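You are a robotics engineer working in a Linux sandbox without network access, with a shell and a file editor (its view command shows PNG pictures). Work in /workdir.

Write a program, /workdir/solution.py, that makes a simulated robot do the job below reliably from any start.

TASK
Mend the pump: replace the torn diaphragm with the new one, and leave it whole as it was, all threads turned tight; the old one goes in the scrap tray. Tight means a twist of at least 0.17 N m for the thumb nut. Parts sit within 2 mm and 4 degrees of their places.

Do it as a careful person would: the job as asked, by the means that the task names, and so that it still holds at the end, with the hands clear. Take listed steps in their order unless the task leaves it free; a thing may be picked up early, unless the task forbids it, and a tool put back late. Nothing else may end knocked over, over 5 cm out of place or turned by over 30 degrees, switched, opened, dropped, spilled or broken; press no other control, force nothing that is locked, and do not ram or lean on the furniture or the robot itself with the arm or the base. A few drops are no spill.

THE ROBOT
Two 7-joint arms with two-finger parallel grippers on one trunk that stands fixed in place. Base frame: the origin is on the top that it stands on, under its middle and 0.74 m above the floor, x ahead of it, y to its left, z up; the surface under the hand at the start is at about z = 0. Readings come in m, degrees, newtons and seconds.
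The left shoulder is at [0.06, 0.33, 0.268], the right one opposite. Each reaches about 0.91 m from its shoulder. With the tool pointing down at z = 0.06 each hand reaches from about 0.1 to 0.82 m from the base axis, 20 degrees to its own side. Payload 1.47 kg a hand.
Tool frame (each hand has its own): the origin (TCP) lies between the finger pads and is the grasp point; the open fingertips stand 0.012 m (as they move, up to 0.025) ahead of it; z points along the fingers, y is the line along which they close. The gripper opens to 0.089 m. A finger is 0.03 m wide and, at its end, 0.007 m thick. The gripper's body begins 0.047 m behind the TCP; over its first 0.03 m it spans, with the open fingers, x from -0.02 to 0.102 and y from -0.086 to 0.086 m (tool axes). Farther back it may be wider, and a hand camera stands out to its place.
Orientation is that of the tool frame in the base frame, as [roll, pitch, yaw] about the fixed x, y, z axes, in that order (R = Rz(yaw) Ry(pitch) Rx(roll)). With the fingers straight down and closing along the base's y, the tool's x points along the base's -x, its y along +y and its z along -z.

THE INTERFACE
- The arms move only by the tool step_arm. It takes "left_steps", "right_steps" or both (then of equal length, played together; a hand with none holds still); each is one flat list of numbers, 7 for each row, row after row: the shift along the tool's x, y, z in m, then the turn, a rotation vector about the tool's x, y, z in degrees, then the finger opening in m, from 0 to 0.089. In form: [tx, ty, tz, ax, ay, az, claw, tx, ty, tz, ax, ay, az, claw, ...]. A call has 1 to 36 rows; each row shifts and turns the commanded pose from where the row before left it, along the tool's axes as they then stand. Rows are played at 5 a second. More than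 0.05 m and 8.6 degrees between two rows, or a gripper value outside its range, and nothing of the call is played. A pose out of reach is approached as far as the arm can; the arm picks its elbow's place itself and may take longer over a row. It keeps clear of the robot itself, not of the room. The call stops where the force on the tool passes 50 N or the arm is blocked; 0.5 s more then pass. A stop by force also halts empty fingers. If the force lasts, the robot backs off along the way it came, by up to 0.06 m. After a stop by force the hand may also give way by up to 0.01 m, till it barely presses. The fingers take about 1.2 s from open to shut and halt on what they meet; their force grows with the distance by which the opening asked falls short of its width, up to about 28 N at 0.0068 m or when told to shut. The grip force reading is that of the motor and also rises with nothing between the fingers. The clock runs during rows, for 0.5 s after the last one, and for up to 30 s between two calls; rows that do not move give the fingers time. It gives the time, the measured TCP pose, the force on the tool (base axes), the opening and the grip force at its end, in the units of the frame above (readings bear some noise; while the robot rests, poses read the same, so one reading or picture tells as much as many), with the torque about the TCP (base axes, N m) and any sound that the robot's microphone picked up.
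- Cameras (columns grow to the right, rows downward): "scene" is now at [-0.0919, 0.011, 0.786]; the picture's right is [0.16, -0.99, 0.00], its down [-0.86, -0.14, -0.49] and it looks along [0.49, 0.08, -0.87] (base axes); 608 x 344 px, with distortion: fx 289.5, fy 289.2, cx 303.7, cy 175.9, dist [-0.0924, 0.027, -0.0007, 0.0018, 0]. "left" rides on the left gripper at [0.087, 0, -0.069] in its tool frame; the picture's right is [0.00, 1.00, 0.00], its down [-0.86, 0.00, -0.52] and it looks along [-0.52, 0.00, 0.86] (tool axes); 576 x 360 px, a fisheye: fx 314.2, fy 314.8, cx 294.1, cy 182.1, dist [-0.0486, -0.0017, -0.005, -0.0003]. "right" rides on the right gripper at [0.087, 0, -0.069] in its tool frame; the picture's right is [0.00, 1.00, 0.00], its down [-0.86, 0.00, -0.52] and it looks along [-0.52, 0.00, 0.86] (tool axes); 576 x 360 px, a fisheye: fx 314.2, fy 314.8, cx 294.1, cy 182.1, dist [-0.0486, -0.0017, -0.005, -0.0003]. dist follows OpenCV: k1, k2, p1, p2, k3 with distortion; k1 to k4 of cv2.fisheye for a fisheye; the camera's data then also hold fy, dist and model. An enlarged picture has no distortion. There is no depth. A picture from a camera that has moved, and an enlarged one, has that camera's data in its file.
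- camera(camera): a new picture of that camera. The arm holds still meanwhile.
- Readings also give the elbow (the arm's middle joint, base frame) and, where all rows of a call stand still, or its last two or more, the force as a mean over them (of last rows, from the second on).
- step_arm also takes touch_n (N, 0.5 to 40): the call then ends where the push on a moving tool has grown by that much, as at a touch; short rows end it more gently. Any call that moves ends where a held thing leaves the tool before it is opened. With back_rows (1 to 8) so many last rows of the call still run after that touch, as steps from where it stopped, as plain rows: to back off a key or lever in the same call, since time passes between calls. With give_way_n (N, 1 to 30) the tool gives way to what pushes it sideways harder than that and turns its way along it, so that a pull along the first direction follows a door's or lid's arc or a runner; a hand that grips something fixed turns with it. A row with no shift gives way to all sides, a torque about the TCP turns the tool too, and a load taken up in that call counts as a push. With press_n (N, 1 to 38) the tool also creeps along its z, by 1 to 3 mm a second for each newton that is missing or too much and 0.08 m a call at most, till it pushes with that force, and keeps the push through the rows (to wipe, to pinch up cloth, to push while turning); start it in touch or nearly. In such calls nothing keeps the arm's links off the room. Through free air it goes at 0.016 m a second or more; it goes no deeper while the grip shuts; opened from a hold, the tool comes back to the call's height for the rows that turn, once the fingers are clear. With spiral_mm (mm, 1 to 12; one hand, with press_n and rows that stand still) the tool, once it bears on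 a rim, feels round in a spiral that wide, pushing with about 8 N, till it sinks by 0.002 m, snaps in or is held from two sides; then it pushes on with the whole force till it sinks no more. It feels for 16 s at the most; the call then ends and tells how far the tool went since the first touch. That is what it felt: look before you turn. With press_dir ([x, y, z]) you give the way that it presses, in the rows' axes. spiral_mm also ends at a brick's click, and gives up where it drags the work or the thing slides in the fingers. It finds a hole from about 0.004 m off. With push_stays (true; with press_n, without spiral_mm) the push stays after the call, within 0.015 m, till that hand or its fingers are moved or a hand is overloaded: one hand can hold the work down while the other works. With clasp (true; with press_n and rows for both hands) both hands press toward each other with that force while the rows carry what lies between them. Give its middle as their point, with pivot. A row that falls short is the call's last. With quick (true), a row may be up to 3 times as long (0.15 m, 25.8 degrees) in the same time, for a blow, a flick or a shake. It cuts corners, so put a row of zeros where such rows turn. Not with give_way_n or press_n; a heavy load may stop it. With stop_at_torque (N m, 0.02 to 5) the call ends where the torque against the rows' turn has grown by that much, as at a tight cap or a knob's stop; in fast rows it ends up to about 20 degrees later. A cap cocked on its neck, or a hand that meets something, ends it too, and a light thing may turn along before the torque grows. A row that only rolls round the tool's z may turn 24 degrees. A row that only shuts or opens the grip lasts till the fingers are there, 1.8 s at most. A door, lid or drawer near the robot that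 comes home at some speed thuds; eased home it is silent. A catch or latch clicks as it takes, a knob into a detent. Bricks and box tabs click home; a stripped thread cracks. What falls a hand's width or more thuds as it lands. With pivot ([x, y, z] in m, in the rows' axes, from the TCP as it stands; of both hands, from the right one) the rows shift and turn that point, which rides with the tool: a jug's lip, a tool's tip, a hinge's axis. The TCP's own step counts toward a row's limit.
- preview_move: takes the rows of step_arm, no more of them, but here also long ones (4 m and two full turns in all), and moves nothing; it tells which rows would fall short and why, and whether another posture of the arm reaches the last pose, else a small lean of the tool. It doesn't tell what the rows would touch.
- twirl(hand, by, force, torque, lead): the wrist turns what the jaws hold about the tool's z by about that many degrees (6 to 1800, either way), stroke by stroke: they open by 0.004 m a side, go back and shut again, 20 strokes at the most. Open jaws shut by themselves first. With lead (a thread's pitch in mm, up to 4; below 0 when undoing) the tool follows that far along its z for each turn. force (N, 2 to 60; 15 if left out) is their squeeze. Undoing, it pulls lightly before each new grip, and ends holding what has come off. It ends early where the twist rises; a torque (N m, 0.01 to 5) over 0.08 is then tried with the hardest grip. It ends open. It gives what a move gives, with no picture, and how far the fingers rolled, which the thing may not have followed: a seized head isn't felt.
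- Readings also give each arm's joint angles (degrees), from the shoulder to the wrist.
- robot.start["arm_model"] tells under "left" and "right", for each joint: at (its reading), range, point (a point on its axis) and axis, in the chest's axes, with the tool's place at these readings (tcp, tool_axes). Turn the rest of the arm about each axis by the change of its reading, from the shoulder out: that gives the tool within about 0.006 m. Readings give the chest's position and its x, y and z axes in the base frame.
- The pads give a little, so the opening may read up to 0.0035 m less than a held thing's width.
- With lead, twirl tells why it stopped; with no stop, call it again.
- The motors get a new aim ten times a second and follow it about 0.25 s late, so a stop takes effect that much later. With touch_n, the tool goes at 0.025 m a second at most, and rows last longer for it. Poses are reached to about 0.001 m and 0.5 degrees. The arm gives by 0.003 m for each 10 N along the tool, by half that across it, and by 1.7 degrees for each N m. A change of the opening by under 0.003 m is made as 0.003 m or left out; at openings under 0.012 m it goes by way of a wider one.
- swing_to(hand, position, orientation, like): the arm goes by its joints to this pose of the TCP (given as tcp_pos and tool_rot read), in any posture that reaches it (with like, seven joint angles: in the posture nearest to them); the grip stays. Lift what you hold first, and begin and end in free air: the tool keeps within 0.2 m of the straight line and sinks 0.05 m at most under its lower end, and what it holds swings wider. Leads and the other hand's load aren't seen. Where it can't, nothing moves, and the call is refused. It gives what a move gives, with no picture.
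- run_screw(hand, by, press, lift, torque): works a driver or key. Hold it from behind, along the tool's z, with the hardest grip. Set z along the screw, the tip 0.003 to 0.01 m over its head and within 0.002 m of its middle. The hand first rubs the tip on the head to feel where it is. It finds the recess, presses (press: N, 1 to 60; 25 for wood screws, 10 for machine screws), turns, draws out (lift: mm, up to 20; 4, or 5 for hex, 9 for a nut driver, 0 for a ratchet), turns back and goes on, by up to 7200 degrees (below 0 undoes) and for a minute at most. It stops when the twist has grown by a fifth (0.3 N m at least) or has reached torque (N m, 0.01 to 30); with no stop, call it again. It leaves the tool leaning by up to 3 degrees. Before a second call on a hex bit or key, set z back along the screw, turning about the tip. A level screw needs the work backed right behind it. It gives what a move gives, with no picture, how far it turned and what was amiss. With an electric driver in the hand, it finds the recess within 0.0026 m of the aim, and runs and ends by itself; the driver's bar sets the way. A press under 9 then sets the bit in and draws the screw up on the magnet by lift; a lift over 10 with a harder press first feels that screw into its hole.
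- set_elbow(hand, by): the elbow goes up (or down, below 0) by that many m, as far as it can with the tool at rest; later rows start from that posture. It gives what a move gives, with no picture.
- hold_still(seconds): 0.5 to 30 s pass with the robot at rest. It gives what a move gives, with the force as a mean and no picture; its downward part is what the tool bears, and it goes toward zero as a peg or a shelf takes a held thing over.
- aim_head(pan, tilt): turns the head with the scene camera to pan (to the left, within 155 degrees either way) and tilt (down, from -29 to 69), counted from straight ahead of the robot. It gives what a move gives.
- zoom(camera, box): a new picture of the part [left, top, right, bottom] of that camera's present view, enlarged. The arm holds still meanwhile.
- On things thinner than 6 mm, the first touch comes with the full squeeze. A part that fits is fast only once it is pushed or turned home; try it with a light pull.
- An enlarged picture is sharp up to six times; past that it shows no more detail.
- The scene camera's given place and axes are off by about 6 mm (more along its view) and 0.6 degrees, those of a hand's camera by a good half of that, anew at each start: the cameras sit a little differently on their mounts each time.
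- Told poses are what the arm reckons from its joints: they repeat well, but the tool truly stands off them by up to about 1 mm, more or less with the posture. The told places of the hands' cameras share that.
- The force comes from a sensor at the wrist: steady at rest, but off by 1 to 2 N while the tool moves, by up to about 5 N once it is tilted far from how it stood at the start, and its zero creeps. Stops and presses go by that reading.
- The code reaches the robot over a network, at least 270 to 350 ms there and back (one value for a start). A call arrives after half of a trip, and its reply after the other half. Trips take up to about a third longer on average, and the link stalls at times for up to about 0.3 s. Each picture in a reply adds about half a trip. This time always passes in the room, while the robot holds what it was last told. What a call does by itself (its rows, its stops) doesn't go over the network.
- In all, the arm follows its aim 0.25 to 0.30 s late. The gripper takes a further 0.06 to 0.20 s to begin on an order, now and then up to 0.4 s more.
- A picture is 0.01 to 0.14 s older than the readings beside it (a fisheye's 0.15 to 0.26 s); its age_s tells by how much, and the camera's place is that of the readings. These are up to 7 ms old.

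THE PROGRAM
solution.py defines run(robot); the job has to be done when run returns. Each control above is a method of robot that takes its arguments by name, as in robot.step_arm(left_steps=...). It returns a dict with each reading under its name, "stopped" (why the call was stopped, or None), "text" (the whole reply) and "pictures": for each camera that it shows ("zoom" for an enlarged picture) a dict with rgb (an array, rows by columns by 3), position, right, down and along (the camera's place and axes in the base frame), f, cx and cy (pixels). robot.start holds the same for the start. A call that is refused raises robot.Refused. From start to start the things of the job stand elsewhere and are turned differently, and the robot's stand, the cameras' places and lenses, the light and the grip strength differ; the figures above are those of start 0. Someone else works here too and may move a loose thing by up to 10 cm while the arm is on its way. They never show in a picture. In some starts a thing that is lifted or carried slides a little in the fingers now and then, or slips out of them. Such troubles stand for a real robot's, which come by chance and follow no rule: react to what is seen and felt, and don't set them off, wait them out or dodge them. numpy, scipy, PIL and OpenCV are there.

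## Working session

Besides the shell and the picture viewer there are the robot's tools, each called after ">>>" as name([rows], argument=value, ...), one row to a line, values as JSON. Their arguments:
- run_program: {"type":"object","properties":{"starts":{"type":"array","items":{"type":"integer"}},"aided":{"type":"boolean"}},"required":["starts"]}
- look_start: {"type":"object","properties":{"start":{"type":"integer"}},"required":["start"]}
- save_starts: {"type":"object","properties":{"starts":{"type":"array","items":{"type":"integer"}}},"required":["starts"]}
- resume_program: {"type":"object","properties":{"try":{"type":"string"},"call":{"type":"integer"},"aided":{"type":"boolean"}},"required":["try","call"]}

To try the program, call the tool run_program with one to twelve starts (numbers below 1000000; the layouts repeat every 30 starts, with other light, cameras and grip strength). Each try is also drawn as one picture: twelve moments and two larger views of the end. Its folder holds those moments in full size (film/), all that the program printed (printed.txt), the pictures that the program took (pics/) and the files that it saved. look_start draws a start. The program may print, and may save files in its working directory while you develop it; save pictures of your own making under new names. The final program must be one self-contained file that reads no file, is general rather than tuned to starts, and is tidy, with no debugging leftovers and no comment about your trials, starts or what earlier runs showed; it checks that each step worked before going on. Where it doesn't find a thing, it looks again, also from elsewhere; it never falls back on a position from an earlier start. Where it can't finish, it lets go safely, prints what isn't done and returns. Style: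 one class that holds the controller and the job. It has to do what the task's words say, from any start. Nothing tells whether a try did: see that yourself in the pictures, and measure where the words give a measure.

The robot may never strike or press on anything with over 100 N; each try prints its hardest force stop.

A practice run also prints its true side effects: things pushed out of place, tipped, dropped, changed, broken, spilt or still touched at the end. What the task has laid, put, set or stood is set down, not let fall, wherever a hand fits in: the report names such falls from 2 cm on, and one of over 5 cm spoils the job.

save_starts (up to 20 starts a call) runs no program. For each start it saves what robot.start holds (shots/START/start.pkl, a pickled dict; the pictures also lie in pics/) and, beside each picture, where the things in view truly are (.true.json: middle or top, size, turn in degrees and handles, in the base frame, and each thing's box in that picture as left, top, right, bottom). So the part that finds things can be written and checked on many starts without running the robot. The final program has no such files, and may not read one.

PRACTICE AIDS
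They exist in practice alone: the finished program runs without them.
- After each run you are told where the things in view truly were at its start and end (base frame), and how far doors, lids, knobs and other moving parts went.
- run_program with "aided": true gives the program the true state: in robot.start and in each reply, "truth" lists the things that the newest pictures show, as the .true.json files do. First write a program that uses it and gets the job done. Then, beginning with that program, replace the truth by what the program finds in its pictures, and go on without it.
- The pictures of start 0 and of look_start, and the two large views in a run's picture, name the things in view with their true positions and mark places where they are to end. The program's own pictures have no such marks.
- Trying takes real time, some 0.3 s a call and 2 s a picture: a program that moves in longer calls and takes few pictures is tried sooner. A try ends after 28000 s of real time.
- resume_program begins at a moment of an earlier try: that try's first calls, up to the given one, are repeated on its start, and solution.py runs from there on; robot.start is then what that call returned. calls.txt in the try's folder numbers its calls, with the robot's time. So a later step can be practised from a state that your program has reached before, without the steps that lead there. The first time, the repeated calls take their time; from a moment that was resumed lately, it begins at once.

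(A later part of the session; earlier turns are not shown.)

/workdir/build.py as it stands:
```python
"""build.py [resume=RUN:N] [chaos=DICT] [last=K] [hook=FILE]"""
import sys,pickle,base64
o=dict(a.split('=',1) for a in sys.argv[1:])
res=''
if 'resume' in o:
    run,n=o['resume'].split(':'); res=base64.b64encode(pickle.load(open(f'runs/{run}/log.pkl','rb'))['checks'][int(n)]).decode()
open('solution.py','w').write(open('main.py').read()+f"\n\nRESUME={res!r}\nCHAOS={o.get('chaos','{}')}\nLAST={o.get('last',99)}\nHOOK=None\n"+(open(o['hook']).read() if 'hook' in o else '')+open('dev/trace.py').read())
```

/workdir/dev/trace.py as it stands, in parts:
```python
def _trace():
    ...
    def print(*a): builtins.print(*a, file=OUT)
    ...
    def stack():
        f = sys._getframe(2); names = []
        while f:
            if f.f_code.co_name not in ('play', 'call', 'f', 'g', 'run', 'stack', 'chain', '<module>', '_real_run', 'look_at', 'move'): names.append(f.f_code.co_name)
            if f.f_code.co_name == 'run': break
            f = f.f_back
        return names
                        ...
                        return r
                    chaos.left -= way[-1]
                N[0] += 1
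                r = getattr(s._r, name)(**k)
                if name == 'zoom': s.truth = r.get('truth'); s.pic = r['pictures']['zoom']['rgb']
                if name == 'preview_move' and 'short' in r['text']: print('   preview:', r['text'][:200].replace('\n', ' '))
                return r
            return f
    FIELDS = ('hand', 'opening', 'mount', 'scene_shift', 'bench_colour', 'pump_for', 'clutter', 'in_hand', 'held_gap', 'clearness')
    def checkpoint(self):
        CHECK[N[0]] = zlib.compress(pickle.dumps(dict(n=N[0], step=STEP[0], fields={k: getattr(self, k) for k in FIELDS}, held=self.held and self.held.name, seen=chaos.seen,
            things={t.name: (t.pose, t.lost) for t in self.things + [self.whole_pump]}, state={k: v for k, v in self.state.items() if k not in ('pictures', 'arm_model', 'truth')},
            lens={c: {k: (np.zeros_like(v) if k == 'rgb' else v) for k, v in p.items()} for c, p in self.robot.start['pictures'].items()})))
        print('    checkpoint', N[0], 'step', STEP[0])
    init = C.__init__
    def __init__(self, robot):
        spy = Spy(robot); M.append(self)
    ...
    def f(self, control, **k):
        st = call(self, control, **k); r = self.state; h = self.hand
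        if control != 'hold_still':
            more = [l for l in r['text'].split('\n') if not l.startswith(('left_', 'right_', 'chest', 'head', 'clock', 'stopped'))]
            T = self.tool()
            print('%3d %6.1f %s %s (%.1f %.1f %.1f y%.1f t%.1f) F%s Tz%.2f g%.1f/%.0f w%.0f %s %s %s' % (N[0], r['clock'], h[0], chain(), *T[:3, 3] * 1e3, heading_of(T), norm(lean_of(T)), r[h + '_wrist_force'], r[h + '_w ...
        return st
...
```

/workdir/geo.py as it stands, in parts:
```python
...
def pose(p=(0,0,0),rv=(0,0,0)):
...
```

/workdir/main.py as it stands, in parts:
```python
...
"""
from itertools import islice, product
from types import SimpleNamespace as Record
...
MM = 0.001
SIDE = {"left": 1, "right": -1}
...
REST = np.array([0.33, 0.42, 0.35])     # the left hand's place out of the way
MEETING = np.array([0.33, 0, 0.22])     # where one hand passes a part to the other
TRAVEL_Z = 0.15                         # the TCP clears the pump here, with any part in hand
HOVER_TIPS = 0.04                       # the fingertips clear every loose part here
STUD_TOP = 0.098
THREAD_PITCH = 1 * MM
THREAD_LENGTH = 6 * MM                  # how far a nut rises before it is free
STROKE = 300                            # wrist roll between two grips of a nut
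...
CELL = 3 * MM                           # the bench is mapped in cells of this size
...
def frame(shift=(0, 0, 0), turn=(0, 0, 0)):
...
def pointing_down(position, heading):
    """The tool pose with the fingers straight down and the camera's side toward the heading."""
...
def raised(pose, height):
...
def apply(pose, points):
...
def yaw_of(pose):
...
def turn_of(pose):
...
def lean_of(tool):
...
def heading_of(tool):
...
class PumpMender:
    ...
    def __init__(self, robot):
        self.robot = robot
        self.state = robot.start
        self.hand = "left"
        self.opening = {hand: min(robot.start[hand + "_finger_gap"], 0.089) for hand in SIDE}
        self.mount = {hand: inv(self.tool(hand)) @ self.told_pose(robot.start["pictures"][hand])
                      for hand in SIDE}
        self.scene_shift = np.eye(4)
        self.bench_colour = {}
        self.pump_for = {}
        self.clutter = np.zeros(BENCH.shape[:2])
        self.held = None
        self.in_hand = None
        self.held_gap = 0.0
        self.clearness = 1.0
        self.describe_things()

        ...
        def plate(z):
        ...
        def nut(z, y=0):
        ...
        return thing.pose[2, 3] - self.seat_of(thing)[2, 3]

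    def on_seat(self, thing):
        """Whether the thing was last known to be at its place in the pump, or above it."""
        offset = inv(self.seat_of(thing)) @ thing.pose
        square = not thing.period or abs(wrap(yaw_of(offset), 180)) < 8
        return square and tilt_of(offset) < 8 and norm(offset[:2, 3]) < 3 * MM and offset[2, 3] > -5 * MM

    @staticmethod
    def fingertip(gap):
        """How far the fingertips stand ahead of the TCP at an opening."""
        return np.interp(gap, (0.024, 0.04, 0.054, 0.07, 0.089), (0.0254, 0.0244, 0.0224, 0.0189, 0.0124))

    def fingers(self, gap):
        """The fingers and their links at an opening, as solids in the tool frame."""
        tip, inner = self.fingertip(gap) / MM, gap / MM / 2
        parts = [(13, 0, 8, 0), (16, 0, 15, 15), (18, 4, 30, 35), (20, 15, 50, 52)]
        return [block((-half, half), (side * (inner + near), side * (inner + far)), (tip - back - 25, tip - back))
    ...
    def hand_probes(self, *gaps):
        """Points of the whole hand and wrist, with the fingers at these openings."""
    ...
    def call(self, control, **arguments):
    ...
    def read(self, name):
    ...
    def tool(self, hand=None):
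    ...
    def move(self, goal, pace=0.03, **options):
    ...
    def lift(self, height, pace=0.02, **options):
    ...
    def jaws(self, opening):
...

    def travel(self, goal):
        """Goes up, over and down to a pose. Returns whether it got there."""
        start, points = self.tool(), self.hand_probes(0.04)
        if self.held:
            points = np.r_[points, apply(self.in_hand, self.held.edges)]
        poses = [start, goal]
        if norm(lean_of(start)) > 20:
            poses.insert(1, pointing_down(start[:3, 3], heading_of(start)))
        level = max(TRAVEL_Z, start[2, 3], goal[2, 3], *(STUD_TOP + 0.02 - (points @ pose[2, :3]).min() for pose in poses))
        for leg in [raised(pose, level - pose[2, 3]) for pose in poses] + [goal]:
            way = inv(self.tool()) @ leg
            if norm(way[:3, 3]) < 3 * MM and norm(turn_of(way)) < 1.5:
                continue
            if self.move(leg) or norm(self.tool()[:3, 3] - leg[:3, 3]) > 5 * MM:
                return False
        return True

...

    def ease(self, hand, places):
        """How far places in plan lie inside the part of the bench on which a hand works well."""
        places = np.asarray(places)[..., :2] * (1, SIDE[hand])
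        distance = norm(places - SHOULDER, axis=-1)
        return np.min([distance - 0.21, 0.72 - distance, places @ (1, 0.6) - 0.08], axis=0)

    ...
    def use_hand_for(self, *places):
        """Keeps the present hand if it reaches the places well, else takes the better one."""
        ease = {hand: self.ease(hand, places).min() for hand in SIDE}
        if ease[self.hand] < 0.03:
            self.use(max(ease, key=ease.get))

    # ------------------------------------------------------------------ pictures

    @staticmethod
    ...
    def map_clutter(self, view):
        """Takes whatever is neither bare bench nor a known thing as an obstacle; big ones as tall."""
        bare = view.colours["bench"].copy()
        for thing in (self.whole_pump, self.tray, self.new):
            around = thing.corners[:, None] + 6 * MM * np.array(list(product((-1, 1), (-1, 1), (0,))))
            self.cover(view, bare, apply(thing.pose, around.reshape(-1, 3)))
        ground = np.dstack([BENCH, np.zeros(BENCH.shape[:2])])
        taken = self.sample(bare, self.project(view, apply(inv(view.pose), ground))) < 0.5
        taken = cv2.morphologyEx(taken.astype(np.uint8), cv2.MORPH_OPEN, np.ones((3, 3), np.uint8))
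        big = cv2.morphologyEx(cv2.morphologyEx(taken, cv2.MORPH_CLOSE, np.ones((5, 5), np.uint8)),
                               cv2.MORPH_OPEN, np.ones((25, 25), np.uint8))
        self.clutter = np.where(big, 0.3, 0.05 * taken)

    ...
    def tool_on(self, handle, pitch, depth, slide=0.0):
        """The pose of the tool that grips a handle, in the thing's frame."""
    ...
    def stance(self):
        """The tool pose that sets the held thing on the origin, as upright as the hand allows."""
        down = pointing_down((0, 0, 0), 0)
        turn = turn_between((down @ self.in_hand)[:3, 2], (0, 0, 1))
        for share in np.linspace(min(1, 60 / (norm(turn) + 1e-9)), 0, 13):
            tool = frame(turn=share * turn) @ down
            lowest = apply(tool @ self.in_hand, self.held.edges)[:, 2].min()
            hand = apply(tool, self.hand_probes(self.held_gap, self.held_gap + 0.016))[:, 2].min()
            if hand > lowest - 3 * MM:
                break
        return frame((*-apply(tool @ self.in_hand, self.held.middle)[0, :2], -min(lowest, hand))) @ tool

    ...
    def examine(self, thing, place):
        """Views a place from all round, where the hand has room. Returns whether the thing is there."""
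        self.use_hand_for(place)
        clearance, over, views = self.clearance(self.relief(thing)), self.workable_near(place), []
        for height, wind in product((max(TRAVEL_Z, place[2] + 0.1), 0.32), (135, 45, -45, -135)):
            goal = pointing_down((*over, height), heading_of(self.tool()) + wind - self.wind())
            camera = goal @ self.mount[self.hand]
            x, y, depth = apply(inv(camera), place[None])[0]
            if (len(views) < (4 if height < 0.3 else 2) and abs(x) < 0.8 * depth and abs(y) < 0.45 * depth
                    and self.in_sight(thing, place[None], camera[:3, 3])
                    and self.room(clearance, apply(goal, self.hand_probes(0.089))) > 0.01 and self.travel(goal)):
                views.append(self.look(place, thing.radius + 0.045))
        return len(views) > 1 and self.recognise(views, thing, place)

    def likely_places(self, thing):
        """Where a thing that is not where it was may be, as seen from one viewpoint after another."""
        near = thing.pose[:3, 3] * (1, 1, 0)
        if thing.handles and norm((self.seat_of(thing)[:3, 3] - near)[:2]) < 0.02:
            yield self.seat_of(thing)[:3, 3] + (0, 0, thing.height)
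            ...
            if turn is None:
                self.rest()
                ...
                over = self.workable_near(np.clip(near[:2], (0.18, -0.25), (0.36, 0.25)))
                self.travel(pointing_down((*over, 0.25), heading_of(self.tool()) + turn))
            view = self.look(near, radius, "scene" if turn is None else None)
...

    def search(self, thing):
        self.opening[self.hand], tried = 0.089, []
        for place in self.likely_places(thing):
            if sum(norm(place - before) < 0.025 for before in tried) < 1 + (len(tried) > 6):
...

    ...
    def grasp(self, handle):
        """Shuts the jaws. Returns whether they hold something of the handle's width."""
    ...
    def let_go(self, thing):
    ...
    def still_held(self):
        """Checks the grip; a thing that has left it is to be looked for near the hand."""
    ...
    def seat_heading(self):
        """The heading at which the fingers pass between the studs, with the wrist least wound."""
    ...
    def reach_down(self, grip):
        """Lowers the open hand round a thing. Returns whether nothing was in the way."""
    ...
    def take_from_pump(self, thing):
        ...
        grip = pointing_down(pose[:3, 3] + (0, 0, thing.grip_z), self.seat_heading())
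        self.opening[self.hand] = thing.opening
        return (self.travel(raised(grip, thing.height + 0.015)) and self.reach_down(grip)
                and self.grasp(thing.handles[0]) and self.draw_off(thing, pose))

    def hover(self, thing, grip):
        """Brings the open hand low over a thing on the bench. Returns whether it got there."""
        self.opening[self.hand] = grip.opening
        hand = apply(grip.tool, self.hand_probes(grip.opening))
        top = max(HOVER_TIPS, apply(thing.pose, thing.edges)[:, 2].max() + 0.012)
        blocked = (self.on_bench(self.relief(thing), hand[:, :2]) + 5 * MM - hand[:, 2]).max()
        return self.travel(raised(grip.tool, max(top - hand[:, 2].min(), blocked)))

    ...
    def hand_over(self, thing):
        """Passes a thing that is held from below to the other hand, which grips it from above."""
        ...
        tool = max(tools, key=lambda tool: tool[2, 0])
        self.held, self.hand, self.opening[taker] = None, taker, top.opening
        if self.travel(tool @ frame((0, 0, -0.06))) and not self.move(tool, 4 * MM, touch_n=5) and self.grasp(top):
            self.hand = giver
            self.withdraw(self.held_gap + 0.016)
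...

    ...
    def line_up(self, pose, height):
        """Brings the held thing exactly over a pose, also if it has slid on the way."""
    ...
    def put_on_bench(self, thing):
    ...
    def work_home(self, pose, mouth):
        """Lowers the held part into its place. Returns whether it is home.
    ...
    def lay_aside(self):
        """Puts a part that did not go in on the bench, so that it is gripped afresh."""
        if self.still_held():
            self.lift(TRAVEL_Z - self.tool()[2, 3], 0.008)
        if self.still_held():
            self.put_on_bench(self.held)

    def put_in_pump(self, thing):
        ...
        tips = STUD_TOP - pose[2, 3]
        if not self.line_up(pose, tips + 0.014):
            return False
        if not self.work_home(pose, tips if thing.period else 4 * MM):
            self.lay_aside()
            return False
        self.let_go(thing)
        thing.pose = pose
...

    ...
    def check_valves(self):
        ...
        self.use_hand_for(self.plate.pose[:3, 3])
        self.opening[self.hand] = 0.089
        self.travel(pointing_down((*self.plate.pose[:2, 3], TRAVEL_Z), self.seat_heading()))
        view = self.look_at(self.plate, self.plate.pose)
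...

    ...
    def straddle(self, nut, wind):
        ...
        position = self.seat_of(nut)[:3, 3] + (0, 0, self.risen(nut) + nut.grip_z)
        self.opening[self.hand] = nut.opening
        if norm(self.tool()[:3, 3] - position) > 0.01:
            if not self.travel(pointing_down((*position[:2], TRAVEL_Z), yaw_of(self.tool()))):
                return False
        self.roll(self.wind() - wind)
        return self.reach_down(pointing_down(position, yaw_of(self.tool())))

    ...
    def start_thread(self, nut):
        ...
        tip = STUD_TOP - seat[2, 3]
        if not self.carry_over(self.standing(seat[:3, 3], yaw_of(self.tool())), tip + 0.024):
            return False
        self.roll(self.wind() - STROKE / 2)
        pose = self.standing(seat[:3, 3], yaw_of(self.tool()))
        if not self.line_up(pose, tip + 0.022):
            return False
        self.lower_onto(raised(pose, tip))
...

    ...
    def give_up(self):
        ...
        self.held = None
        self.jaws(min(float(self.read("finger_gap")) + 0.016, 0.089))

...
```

View /workdir/runs/029_start39/film.png

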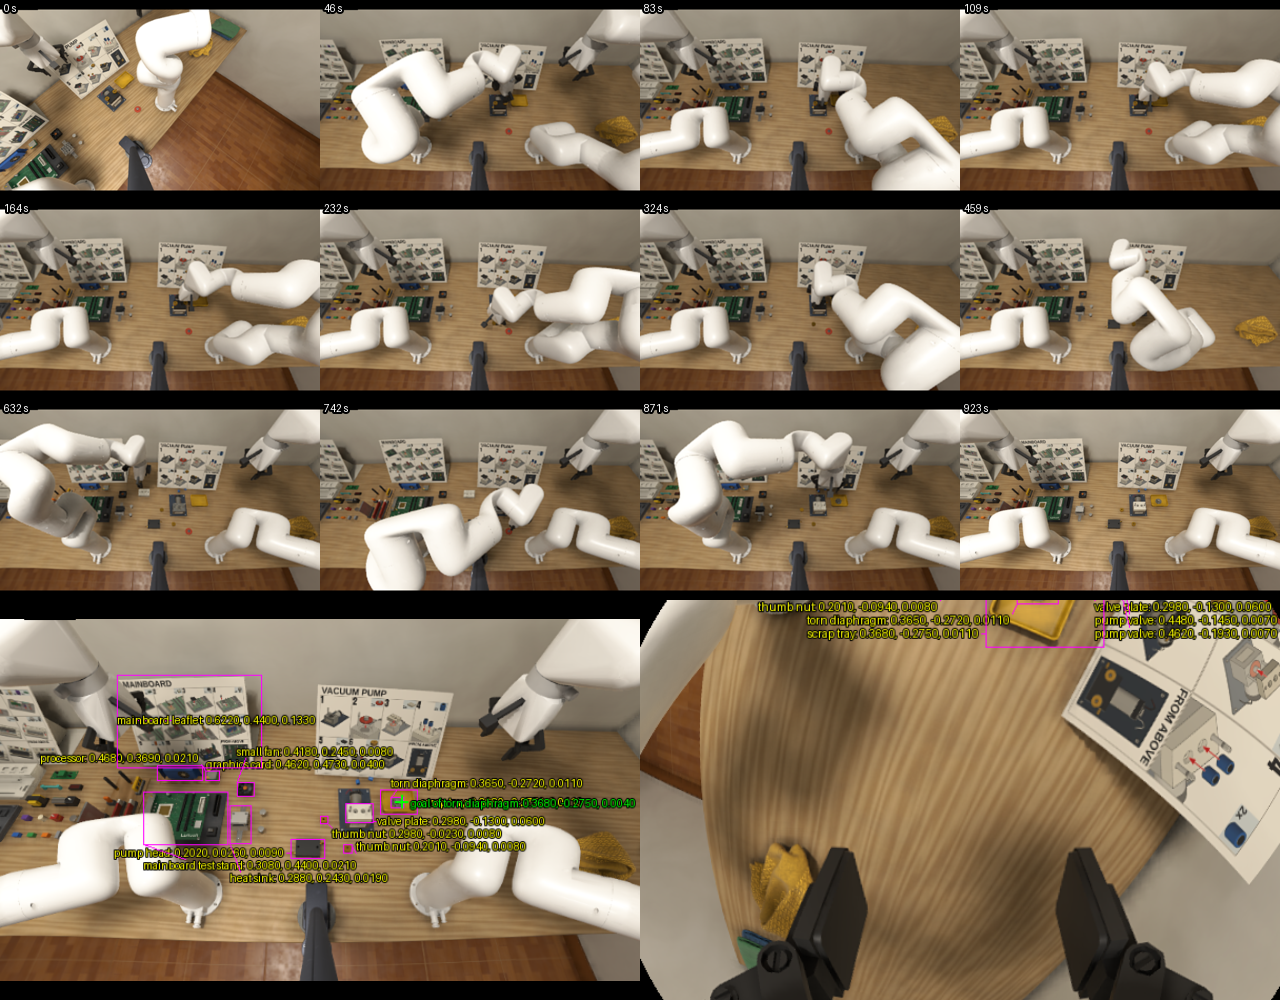

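```bash
cd /workdir && cat > edit4.py <<'E'
s=open('main.py').read()
def rep(a,b):
    global s
    assert s.count(a)==1,(s.count(a),a)
    s=s.replace(a,b)
rep('from itertools import','from contextlib import suppress\nfrom itertools import')
rep('MEETING = np.array([0.33, 0, 0.22])     #','MEETING = np.array([0.33, 0, 0.34])     #')
rep('''        self.scene_shift = np.eye(4)
        self.bench_colour = {}''','''        self.usual_joints = {hand: list(robot.start[hand + "_joint angles"]) for hand in SIDE}
        self.scene_shift = np.eye(4)
        self.bench_colour = {}''')
a=s.index('    def travel('); b=s.index('    def ease(')
s=s[:a]+'''    def goes_to(self, goal):
        way = inv(self.tool()) @ goal
        if norm(way[:3, 3]) < 3 * MM and norm(turn_of(way)) < 1.5:
            return True
        return not self.move(goal) and norm(self.tool()[:3, 3] - goal[:3, 3]) < 5 * MM

    def travel(self, goal, opening=None):
        """Goes up, sets an empty hand's opening, and goes over and down. Returns whether it got there."""
        start, points = self.tool(), self.hand_probes(0.04)
        if self.held:
            points = np.r_[points, apply(self.in_hand, self.held.edges)]
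        poses = [start, goal]
        if norm(lean_of(start)) > 20:
            poses.insert(1, pointing_down(start[:3, 3], heading_of(start)))
        safe = max(TRAVEL_Z, *(STUD_TOP + 0.02 - (points @ pose[2, :3]).min() for pose in poses))
        level = max(safe, min(max(start[2, 3], goal[2, 3]), VIEW_Z))
        up, *over = [raised(pose, max(level - pose[2, 3], 0)) for pose in poses]
        if not self.goes_to(up) and self.tool()[2, 3] < safe:
            return False
        if self.held is None and opening not in (None, self.opening[self.hand]):
            self.jaws(opening)
        return all(self.goes_to(leg) for leg in (*over, goal))

    def cramped(self):
        """Whether the arm has worked itself toward the end of a joint, or has flipped its wrist."""
        joints = self.read("joint angles")
        return max(abs(joints[0]), abs(joints[2]), abs(joints[4]) + 30) > 120 or joints[5] < 0

    def rest(self):
        """Parks the hand, with the arm in its usual posture. Returns whether it is out of the way."""
        goal = pointing_down(REST * (1, SIDE[self.hand], 1), -110 * SIDE[self.hand])
        if (not self.travel(goal) or self.cramped()) and self.held is None and self.tool()[2, 3] > 0.2:
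            orientation = Rotation.from_matrix(goal[:3, :3]).as_euler("xyz", degrees=True)
            with suppress(self.robot.Refused):
                self.call("swing_to", hand=self.hand, position=goal[:3, 3].tolist(),
                          orientation=orientation.tolist(), like=self.usual_joints[self.hand])
        return norm(self.tool()[:3, 3] - goal[:3, 3]) < 0.05

    def use(self, hand):
        if hand != self.hand and not self.rest():
            raise RuntimeError(f"the {self.hand} arm cannot get out of the way")
        self.hand = hand
        self.pump.pose = self.pump_for.get(hand, self.pump.pose)

'''+s[b:]
rep('''        ease = {hand: self.ease(hand, places).min() for hand in SIDE}
        if ease[self.hand] < 0.03:
            self.use(max(ease, key=ease.get))
''','''        ease = {hand: self.ease(hand, places).min() for hand in SIDE}
        if self.held is None and ease[self.hand] < 0.03:
            self.use(max(ease, key=ease.get))
        if self.held is None and self.cramped():
            self.rest()
''')
rep('''HOVER_TIPS = 0.04 ''','''VIEW_Z = 0.25                           # the hand's camera takes in much of the bench from here
HOVER_TIPS = 0.04 ''')
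rep('''STUD_TOP = 0.098
''','''STUD_TOP = 0.098
WIDE_OPEN = 0.089
''')
rep('min(robot.start[hand + "_finger_gap"], 0.089)','min(robot.start[hand + "_finger_gap"], WIDE_OPEN)')
rep('''self.hand_probes(0.089))) > 0.01 and self.travel(goal)):''','''self.hand_probes(WIDE_OPEN))) > 0.01
                    and self.travel(goal, WIDE_OPEN)):''')
rep('''self.travel(pointing_down((*over, 0.25), heading_of(self.tool()) + turn))''','''self.travel(pointing_down((*over, VIEW_Z), heading_of(self.tool()) + turn), WIDE_OPEN)''')
rep('''        self.opening[self.hand], tried = 0.089, []
''','''        tried = []
''')
rep('''        self.opening[self.hand] = thing.opening
        return (self.travel(raised(grip, thing.height + 0.015)) and self.reach_down(grip)''','''        return (self.travel(raised(grip, thing.height + 0.015), thing.opening) and self.reach_down(grip)''')
rep('''        self.opening[self.hand] = grip.opening
        hand = apply''','''        hand = apply''')
rep('''max(top - hand[:, 2].min(), blocked)))''','''max(top - hand[:, 2].min(), blocked)), grip.opening)''')
rep('''        self.held, self.hand, self.opening[taker] = None, taker, top.opening
        if self.travel(tool @ frame((0, 0, -0.06))) and not self.move(tool, 4 * MM, touch_n=5) and self.grasp(top):
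''','''        self.held, self.hand = None, taker
        if (self.travel(tool @ frame((0, 0, -0.06)), top.opening)
                and not self.move(tool, 4 * MM, touch_n=5) and self.grasp(top)):
''')
rep('''        self.opening[self.hand] = 0.089
        self.travel(pointing_down((*self.plate.pose[:2, 3], TRAVEL_Z), self.seat_heading()))''','''        self.travel(pointing_down((*self.plate.pose[:2, 3], TRAVEL_Z), self.seat_heading()), WIDE_OPEN)''')
rep('''        self.opening[self.hand] = nut.opening
        if norm(self.tool()[:3, 3] - position) > 0.01:
            if not self.travel(pointing_down((*position[:2], TRAVEL_Z), yaw_of(self.tool()))):
                return False
''','''        if norm(self.tool()[:3, 3] - position) > 0.01:
            if not self.travel(pointing_down((*position[:2], TRAVEL_Z), yaw_of(self.tool())), nut.opening):
                return False
        self.opening[self.hand] = nut.opening
''')
rep('''+ 0.016, 0.089))''','''+ 0.016, WIDE_OPEN))''')
# a part that cannot be brought to the pump is laid aside
rep('''        if not self.line_up(pose, tips + 0.014):
            return False
        if not self.work_home(pose, tips if thing.period else 4 * MM):
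            self.lay_aside()
            return False
''','''        if not (self.line_up(pose, tips + 0.014) and self.work_home(pose, tips if thing.period else 4 * MM)):
            return self.lay_aside()
''')
rep('''        """Puts a part that did not go in on the bench, so that it is gripped afresh."""
        if self.still_held():
            self.lift(TRAVEL_Z - self.tool()[2, 3], 0.008)
        if self.still_held():
            self.put_on_bench(self.held)
''','''        """Puts a part that did not go in on the bench, so that it is gripped afresh. Returns False."""
        if self.still_held():
            self.lift(max(TRAVEL_Z - self.tool()[2, 3], 0), 0.008)
        if self.still_held():
            self.put_on_bench(self.held)
        return False
''')
rep('''tip + 0.024):
            return False''','''tip + 0.024):
            return self.lay_aside()''')
rep('''        if not self.line_up(pose, tip + 0.022):
            return False''','''        if not self.line_up(pose, tip + 0.022):
            return self.lay_aside()''')
rep('''            self.lay_aside()
            return False
        self.let_go(nut)''','''            return self.lay_aside()
        self.let_go(nut)''')
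# leaning obstacles
a=s.index('        big = cv2.morphologyEx(cv2.morphologyEx(taken'); b=s.index('    @staticmethod\n    def distance_to')
s=s[:a]+'''        pieces = cv2.connectedComponents(cv2.morphologyEx(taken, cv2.MORPH_CLOSE, np.ones((5, 5), np.uint8)))[1]
        big = (pieces > 0) & (np.bincount(pieces.ravel())[pieces] * CELL ** 2 > 0.1 ** 2)
        behind_foot = np.zeros(big.shape)
        for column in range(1, big.shape[1]):
            behind_foot[:, column] = (behind_foot[:, column - 1] + CELL) * big[:, column]
        self.clutter = np.where(big, np.minimum(0.03 + 1.8 * behind_foot, 0.3), 0.05 * taken)

'''+s[b:]
rep('''        """Takes whatever is neither bare bench nor a known thing as an obstacle; big ones as tall."""''','''        """Takes whatever is neither bare bench nor a known thing as an obstacle.

        Small ones count as low; big ones rise steeply from their near edge, as a propped-up leaflet does.
        """''')
open('main.py','w').write(s)
t=open('dev/trace.py').read()
t=t.replace("'pump_for', 'clutter',","'pump_for', 'clutter', 'usual_joints',")
t=t.replace("('STOP ' + st[:150]) if st else '',","('STOP ' + st[:150] if st else '') + (' J%s E%.2f' % (np.rint(r[h + '_joint angles']).astype(int).tolist(), r[h + '_elbow'][2]) if self.cramped() or control == 'swing_to' or 'hand_over' in stack() else ''),")
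t=t.replace("'look_at', 'move')","'look_at', 'move', 'goes_to', '<genexpr>')")
open('dev/trace.py','w').write(t)
E
python edit4.py && grep -n "0\.089" main.py; cat > dev/hook4.py <<'E'
def HOOK(m, k, short):
    m.usual_joints = {h: [60.6, -28.6, -22.4, 115.5, -10.5, 91.2, -139.4] for h in SIDE}
    m.rest(); m.hand = 'left'; m.rest()
    m.still_held = lambda: True
    m.grasp = lambda h: (m.jaws(h.width), True)[1]
    for giver, thing, pitch in (('left', m.head, 0), ('right', m.nuts[0], 0), ('left', m.head, 20), ('right', m.head, -20), ('right', m.head, 20), ('left', m.head, -20)):
        m.hand = giver
        h = thing.handles[1]
        m.travel(pointing_down((0.3, 0.1 * SIDE[giver], 0.15), -90 * SIDE[giver]), h.width)
        m.held, m.held_gap, m.in_hand = thing, h.width, inv(m.tool_on(h, pitch, h.depth))
        m.hand_over(thing)
        print('taker', m.hand != giver)
        m.travel(pointing_down((0.3, 0.1 * SIDE[m.hand], 0.15), -90 * SIDE[m.hand]))
        m.held = None; m.rest()
    raise RuntimeError('end')
E
python build.py resume=029_start27:372 hook=dev/hook4.py
```

```text
26:WIDE_OPEN = 0.089
310:        return np.interp(gap, (0.024, 0.04, 0.054, 0.07, 0.089), (0.0254, 0.0244, 0.0224, 0.0189, 0.0124))
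```

>>> resume_program(try="029_start27", call=372, aided=true)

```text
start 27: the program ran to its end; ended at 1014 s after 110 calls; force stops 0; side effects: none; picture: runs/030_start27/film.png
truly, at the start (base frame, m): new diaphragm middle [0.135, 0.178, 0.007], turned -110.0 degrees; valve plate middle [0.298, -0.03, 0.06], turned -90.0 degrees; pump head middle [0.298, -0.03, 0.079], turned -90.0 degrees; thumb nut middle [0.298, -0.001, 0.095], turned -90.0 degrees; thumb nut middle [0.298, -0.059, 0.095], turned -90.0 degrees; scrap tray top [0.368, -0.175, 0.004], turned -90.0 degrees; pump leaflet middle [0.582, 0.029, 0.133], turned -87.0 degrees; scrap tray middle [0.368, -0.175, 0.011], turned -90.0 degrees; knurled nut middle [0.318, 0.272, 0.014], turned -90.0 degrees; knurled nut middle [0.258, 0.272, 0.014], turned -90.0 degrees; heat sink middle [0.288, 0.343, 0.019], turned -90.0 degrees; small fan middle [0.418, 0.345, 0.008], turned -90.0 degrees
truly, at the end (base frame, m): new diaphragm middle [0.135, 0.178, 0.007], turned -110.0 degrees; valve plate middle [0.394, 0.114, 0.01], turned -30.0 degrees; pump head middle [0.19, 0.078, 0.009], turned -89.0 degrees; thumb nut middle [0.298, 0.078, 0.008], turned 8.0 degrees; thumb nut middle [0.201, -0.018, 0.008], turned 82.0 degrees; torn diaphragm middle [0.365, -0.175, 0.011], turned -90.0 degrees; scrap tray top [0.369, -0.175, 0.004], turned -90.0 degrees; heat sink middle [0.288, 0.343, 0.019], turned -90.0 degrees; processor middle [0.468, 0.469, 0.021], turned -90.0 degrees; small fan middle [0.418, 0.345, 0.008], turned -90.0 degrees; mainboard test stand middle [0.308, 0.54, 0.021], turned -90.0 degrees; knurled nut middle [0.318, 0.272, 0.014], turned -90.0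 degrees; graphics card middle [0.462, 0.573, 0.04], turned -90.0 degrees; knurled nut middle [0.258, 0.272, 0.014], turned -90.0 degrees; mainboard leaflet middle [0.621, 0.54, 0.133], turned -90.0 degrees; scrap tray middle [0.369, -0.175, 0.011], turned -90.0 degrees
taker True
taker True
taker True
taker True
taker True
taker True
Stopped: end. Not done: fit the new diaphragm; fit the valve plate; fit the pump head; screw on the first thumb nut; screw on the second thumb nut
Traceback (most recent call last):
  File "solution.py", line 1456, in run
    action(*arguments)
    ~~~~~~^^^^^^^^^^^^
  File "solution.py", line 1563, in g
    if HOOK: HOOK(self, k, short)
             ~~~~^^^^^^^^^^^^^^^^
  File "solution.py", line 1488, in HOOK
    raise RuntimeError('end')
RuntimeError: end

During handling of the above exception, another exception occurred:

Traceback (most recent call last):
  File "solution.py", line 1608, in f
    try: real_run(self)
         ~~~~~~~~^^^^^^
  File "solution.py", line 1459, in run
    self.give_up()
    ~~~~~~~~~~~~^^
  File "solution.py", line 1433, in give_up
    self.put_on_bench(self.held)
    ~~~~~~~~~~~~~~~~~^^^^^^^^^^^
  File "solution.py", line 1225, in put_on_bench
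    pose = self.free_place(thing)
  File "solution.py", line 1595, in f
    t0 = time.process_time(); r = real(self, *a, **k); print('      %s %s [%.1fs]' % (name, show(self, r, *a), time.process_time() - t0)); return r
                                  ~~~~^^^^^^^^^^^^^^^
  File "solution.py", line 870, in free_place
    around, ease = self.on_bench(free, places) - thing.radius, self.ease(self.hand, places)
                                                 ^^^^^^^^^^^^
AttributeError: 'NoneType' object has no attribute 'radius'
```

```bash
cd /workdir && grep -v -E "checkpoint|hold in_hand|jaws<" runs/030_start27/trace.txt | sed -e 's/ F\[[^]]*\] Tz[-0-9.]*//' -e "s/{'hand.*}//" -e 's/ g[0-9.]*\/[0-9]*//' | awk '/rest<withdraw/ && !/J\[|swing/ {next} {print}' | cut -c1-190 | head -75
```

```text
=== step 6
373  744.1 r travel<rest<HOOK (364.9 -174.3 250.3 y89.9 t0.2) w81   
374  746.8 r travel<rest<HOOK (329.9 -421.2 349.8 y109.7 t0.3) w129   
375  747.8 l travel<rest<HOOK (329.5 419.8 350.4 y-110.3 t0.1) w98   J[82, -41, -58, 110, 146, -94, 98] E0.51 
376  756.1 l rest<HOOK (330.2 420.6 350.0 y-110.0 t0.1) w-103   J[30, -46, -30, 128, -21, 94, -103] E0.50 
378  761.1 l travel<HOOK (299.9 99.2 250.0 y-90.2 t0.3) w-49   
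379  762.8 l travel<HOOK (299.9 100.7 150.0 y-89.7 t0.2) w-48   
380  764.4 l travel<hand_over<HOOK (299.3 100.8 250.0 y-89.7 t0.2) w-48   J[37, -28, 6, 140, 3, 68, -48] E0.55 
381  767.6 l travel<hand_over<HOOK (330.6 -0.5 340.0 y-89.8 t90.0) w-137   J[88, -49, -54, 155, 91, 34, -137] E0.48 
383  772.9 r travel<hand_over<HOOK (330.5 -102.3 381.5 y90.6 t90.1) w122   J[-3, -34, -2, 156, 86, 94, -122] E0.54 
384  776.8 r hand_over<HOOK (330.7 -43.6 381.8 y89.6 t90.0) w122 {'touch_n': 5}  J[3, -35, 7, 157, 98, 85, -122] E0.54 
387  781.3 l withdraw<hand_over<HOOK (329.1 120.3 339.9 y-89.9 t89.9) w-116   J[58, -59, -56, 162, 59, 51, -116] E0.44 
388  784.5 l travel<rest<withdraw (330.6 120.0 340.3 y-90.0 t0.2) w-53   J[36, -26, 2, 124, 1, 83, -53] E0.55 
389  787.6 l travel<rest<withdraw (330.1 420.2 349.2 y-110.2 t0.3) w-103   J[30, -46, -30, 128, -21, 94, -103] E0.50 
### taker True
390  791.0 r travel<HOOK (331.2 -43.6 381.8 y89.4 t0.1) w61   
391  792.8 r travel<HOOK (299.4 -100.6 250.4 y90.4 t0.1) w72   
392  794.4 r travel<HOOK (299.9 -99.4 150.4 y89.9 t0.2) w72   
393  796.1 r travel<rest<HOOK (299.8 -100.1 250.1 y89.9 t0.1) w71   
394  799.5 r travel<rest<HOOK (329.9 -420.4 348.8 y110.0 t0.3) w127   
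396  804.5 r travel<HOOK (300.3 -99.7 250.0 y90.0 t0.3) w71   
397  806.1 r travel<HOOK (300.0 -100.6 149.8 y89.9 t0.2) w72   
398  807.8 r travel<hand_over<HOOK (300.0 -100.9 251.3 y89.9 t0.1) w72   J[-10, -40, 43, 138, 27, 76, -72] E0.52 
399  811.0 r travel<hand_over<HOOK (330.8 0.4 339.7 y89.9 t90.1) w131   J[12, -26, 8, 156, 105, 78, -131] E0.55 
401  816.3 l travel<hand_over<HOOK (331.0 117.2 339.6 y-89.6 t89.7) w-114   J[61, -62, -57, 163, 56, 47, -114] E0.43 
402  820.4 l hand_over<HOOK (330.8 56.9 339.3 y-89.5 t89.8) w-124 {'touch_n': 5}  J[76, -59, -55, 161, 71, 34, -124] E0.44 
405  824.9 r withdraw<hand_over<HOOK (330.0 -119.6 339.2 y89.7 t90.0) w130   J[-1, -29, -8, 159, 82, 94, -130] E0.55 
406  828.1 r travel<rest<withdraw (330.4 -119.3 340.0 y89.6 t0.3) w73   J[-14, -36, 37, 123, 21, 87, -73] E0.53 
407  831.2 r travel<rest<withdraw (330.4 -421.1 348.3 y110.1 t0.4) w128   J[-16, -37, -2, 130, -1, 88, -128] E0.53 
### taker True
408  834.4 l travel<HOOK (331.5 56.4 340.2 y-89.3 t0.1) w-44   
409  836.1 l travel<HOOK (299.6 100.1 248.8 y-90.4 t0.4) w-47   
410  837.7 l travel<HOOK (299.4 100.6 150.3 y-89.9 t0.4) w-46   
411  839.4 l travel<rest<HOOK (298.8 100.8 250.7 y-89.9 t0.3) w-46   
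412  842.6 l travel<rest<HOOK (330.3 420.0 350.4 y-110.0 t0.4) w-100   
414  847.7 l travel<HOOK (300.0 99.4 250.4 y-90.0 t0.2) w-46   
415  849.3 l travel<HOOK (299.7 100.5 149.9 y-90.0 t0.3) w-47   
416  851.0 l travel<hand_over<HOOK (299.3 99.5 251.7 y-90.0 t0.2) w-47   J[43, -28, 0, 139, 0, 68, -47] E0.55 
417  854.3 l travel<hand_over<HOOK (329.5 0.0 338.7 y-89.8 t90.0) w-134   J[103, -70, -61, 156, 78, 11, -134] E0.39 
419  860.4 r travel<hand_over<HOOK (329.6 -111.8 348.1 y89.7 t109.8) w144   J[7, -16, -15, 162, 93, 107, -144] E0.56 
420  864.5 r hand_over<HOOK (329.9 -55.3 370.3 y90.5 t109.8) w142 {'touch_n': 5}  J[14, -20, -8, 161, 106, 100, -142] E0.56 
423  869.2 l withdraw<hand_over<HOOK (329.2 120.3 338.7 y-90.0 t89.9) w-110   J[64, -68, -60, 164, 50, 43, -110] E0.40 
424  872.5 l travel<rest<withdraw (330.4 120.7 339.2 y-89.8 t0.2) w-50   J[42, -27, -3, 124, -2, 82, -50] E0.55 
425  875.5 l travel<rest<withdraw (330.3 419.7 349.9 y-110.2 t0.3) w-100   J[35, -49, -32, 128, -24, 95, -100] E0.49 
### taker True
426  879.1 r travel<HOOK (330.1 -55.8 370.0 y90.5 t0.2) w60   
427  880.9 r travel<HOOK (299.7 -99.2 249.4 y90.1 t0.3) w67   
428  882.6 r travel<HOOK (299.9 -99.7 149.6 y90.3 t0.1) w67   
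429  884.2 r travel<rest<HOOK (299.8 -100.0 250.5 y90.3 t0.3) w68   
430  887.4 r travel<rest<HOOK (329.8 -419.8 351.3 y109.8 t0.3) w123   
431  890.7 r travel<HOOK (299.5 -99.8 249.9 y89.9 t0.2) w67   
432  892.3 r travel<HOOK (300.7 -100.0 150.1 y90.0 t0.2) w67   
433  894.0 r travel<hand_over<HOOK (300.6 -100.3 250.4 y89.9 t0.4) w67   J[-2, -37, 38, 139, 23, 73, -67] E0.53 
434  897.2 r travel<hand_over<HOOK (330.2 0.8 340.1 y90.4 t90.0) w132   J[20, -26, 1, 156, 104, 75, -132] E0.56 
436  902.1 l travel<hand_over<HOOK (330.3 83.8 407.7 y-89.7 t69.9) w-84   J[58, -55, -33, 150, 44, 47, -84] E0.47 
437  905.9 l hand_over<HOOK (330.0 28.0 386.8 y-89.7 t69.9) w-90 {'touch_n': 5}  J[67, -48, -32, 151, 53, 36, -90] E0.50 
440  910.6 r withdraw<hand_over<HOOK (329.8 -119.3 339.0 y90.0 t90.0) w130   J[8, -30, -16, 160, 81, 89, -130] E0.55 
441  913.9 r travel<rest<withdraw (331.0 -119.9 340.0 y89.9 t0.3) w69   J[-6, -32, 32, 123, 16, 86, -69] E0.54 
442  917.0 r travel<rest<withdraw (331.0 -420.3 348.8 y110.2 t0.5) w124   J[-8, -37, -7, 130, -4, 88, -124] E0.53 
### taker True
443  919.6 l travel<HOOK (330.0 27.7 387.9 y-89.8 t0.3) w-41   
444  921.7 l travel<HOOK (299.5 100.0 250.2 y-89.9 t0.2) w-44   
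445  923.3 l travel<HOOK (300.4 100.4 149.4 y-89.9 t0.2) w-45   
446  924.9 l travel<rest<HOOK (299.9 100.5 249.9 y-89.9 t0.1) w-45   
447  928.2 l travel<rest<HOOK (331.7 420.6 349.5 y-110.3 t0.1) w-98   
449  933.0 r travel<HOOK (298.8 -100.0 248.1 y90.2 t0.4) w67   
450  934.7 r travel<HOOK (300.5 -100.0 150.2 y90.2 t0.1) w67   
451  936.3 r travel<hand_over<HOOK (300.2 -100.4 250.6 y90.2 t0.2) w67   J[-2, -37, 38, 139, 22, 73, -67] E0.53 
452  939.6 r travel<hand_over<HOOK (330.7 0.2 340.2 y89.7 t90.2) w132   J[20, -26, 1, 156, 105, 74, -132] E0.55 
454  945.2 l travel<hand_over<HOOK (331.7 111.3 352.0 y-89.8 t110.0) w-122   J[77, -88, -80, 166, 48, 33, -122] E0.29 
455  949.1 l hand_over<HOOK (330.3 56.0 370.9 y-89.7 t110.0) w-130 {'touch_n': 5}  J[95, -96, -74, 164, 57, 14, -130] E0.25 
458  954.0 r withdraw<hand_over<HOOK (330.3 -119.8 338.9 y89.5 t90.1) w129   J[8, -31, -16, 160, 81, 89, -129] E0.55 
459  957.2 r travel<rest<withdraw (331.0 -120.3 339.7 y89.5 t0.1) w69   J[-6, -33, 32, 123, 17, 86, -69] E0.54 
460  960.2 r travel<rest<withdraw (330.2 -420.1 350.0 y110.1 t0.1) w124   J[-10, -38, -6, 130, -4, 88, -124] E0.53 
### taker True
```

```bash
cd /workdir && python build.py "chaos={'p':0.3,'way':(0.03,0.18),'seed':1}"
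```

```text
(no output)
```

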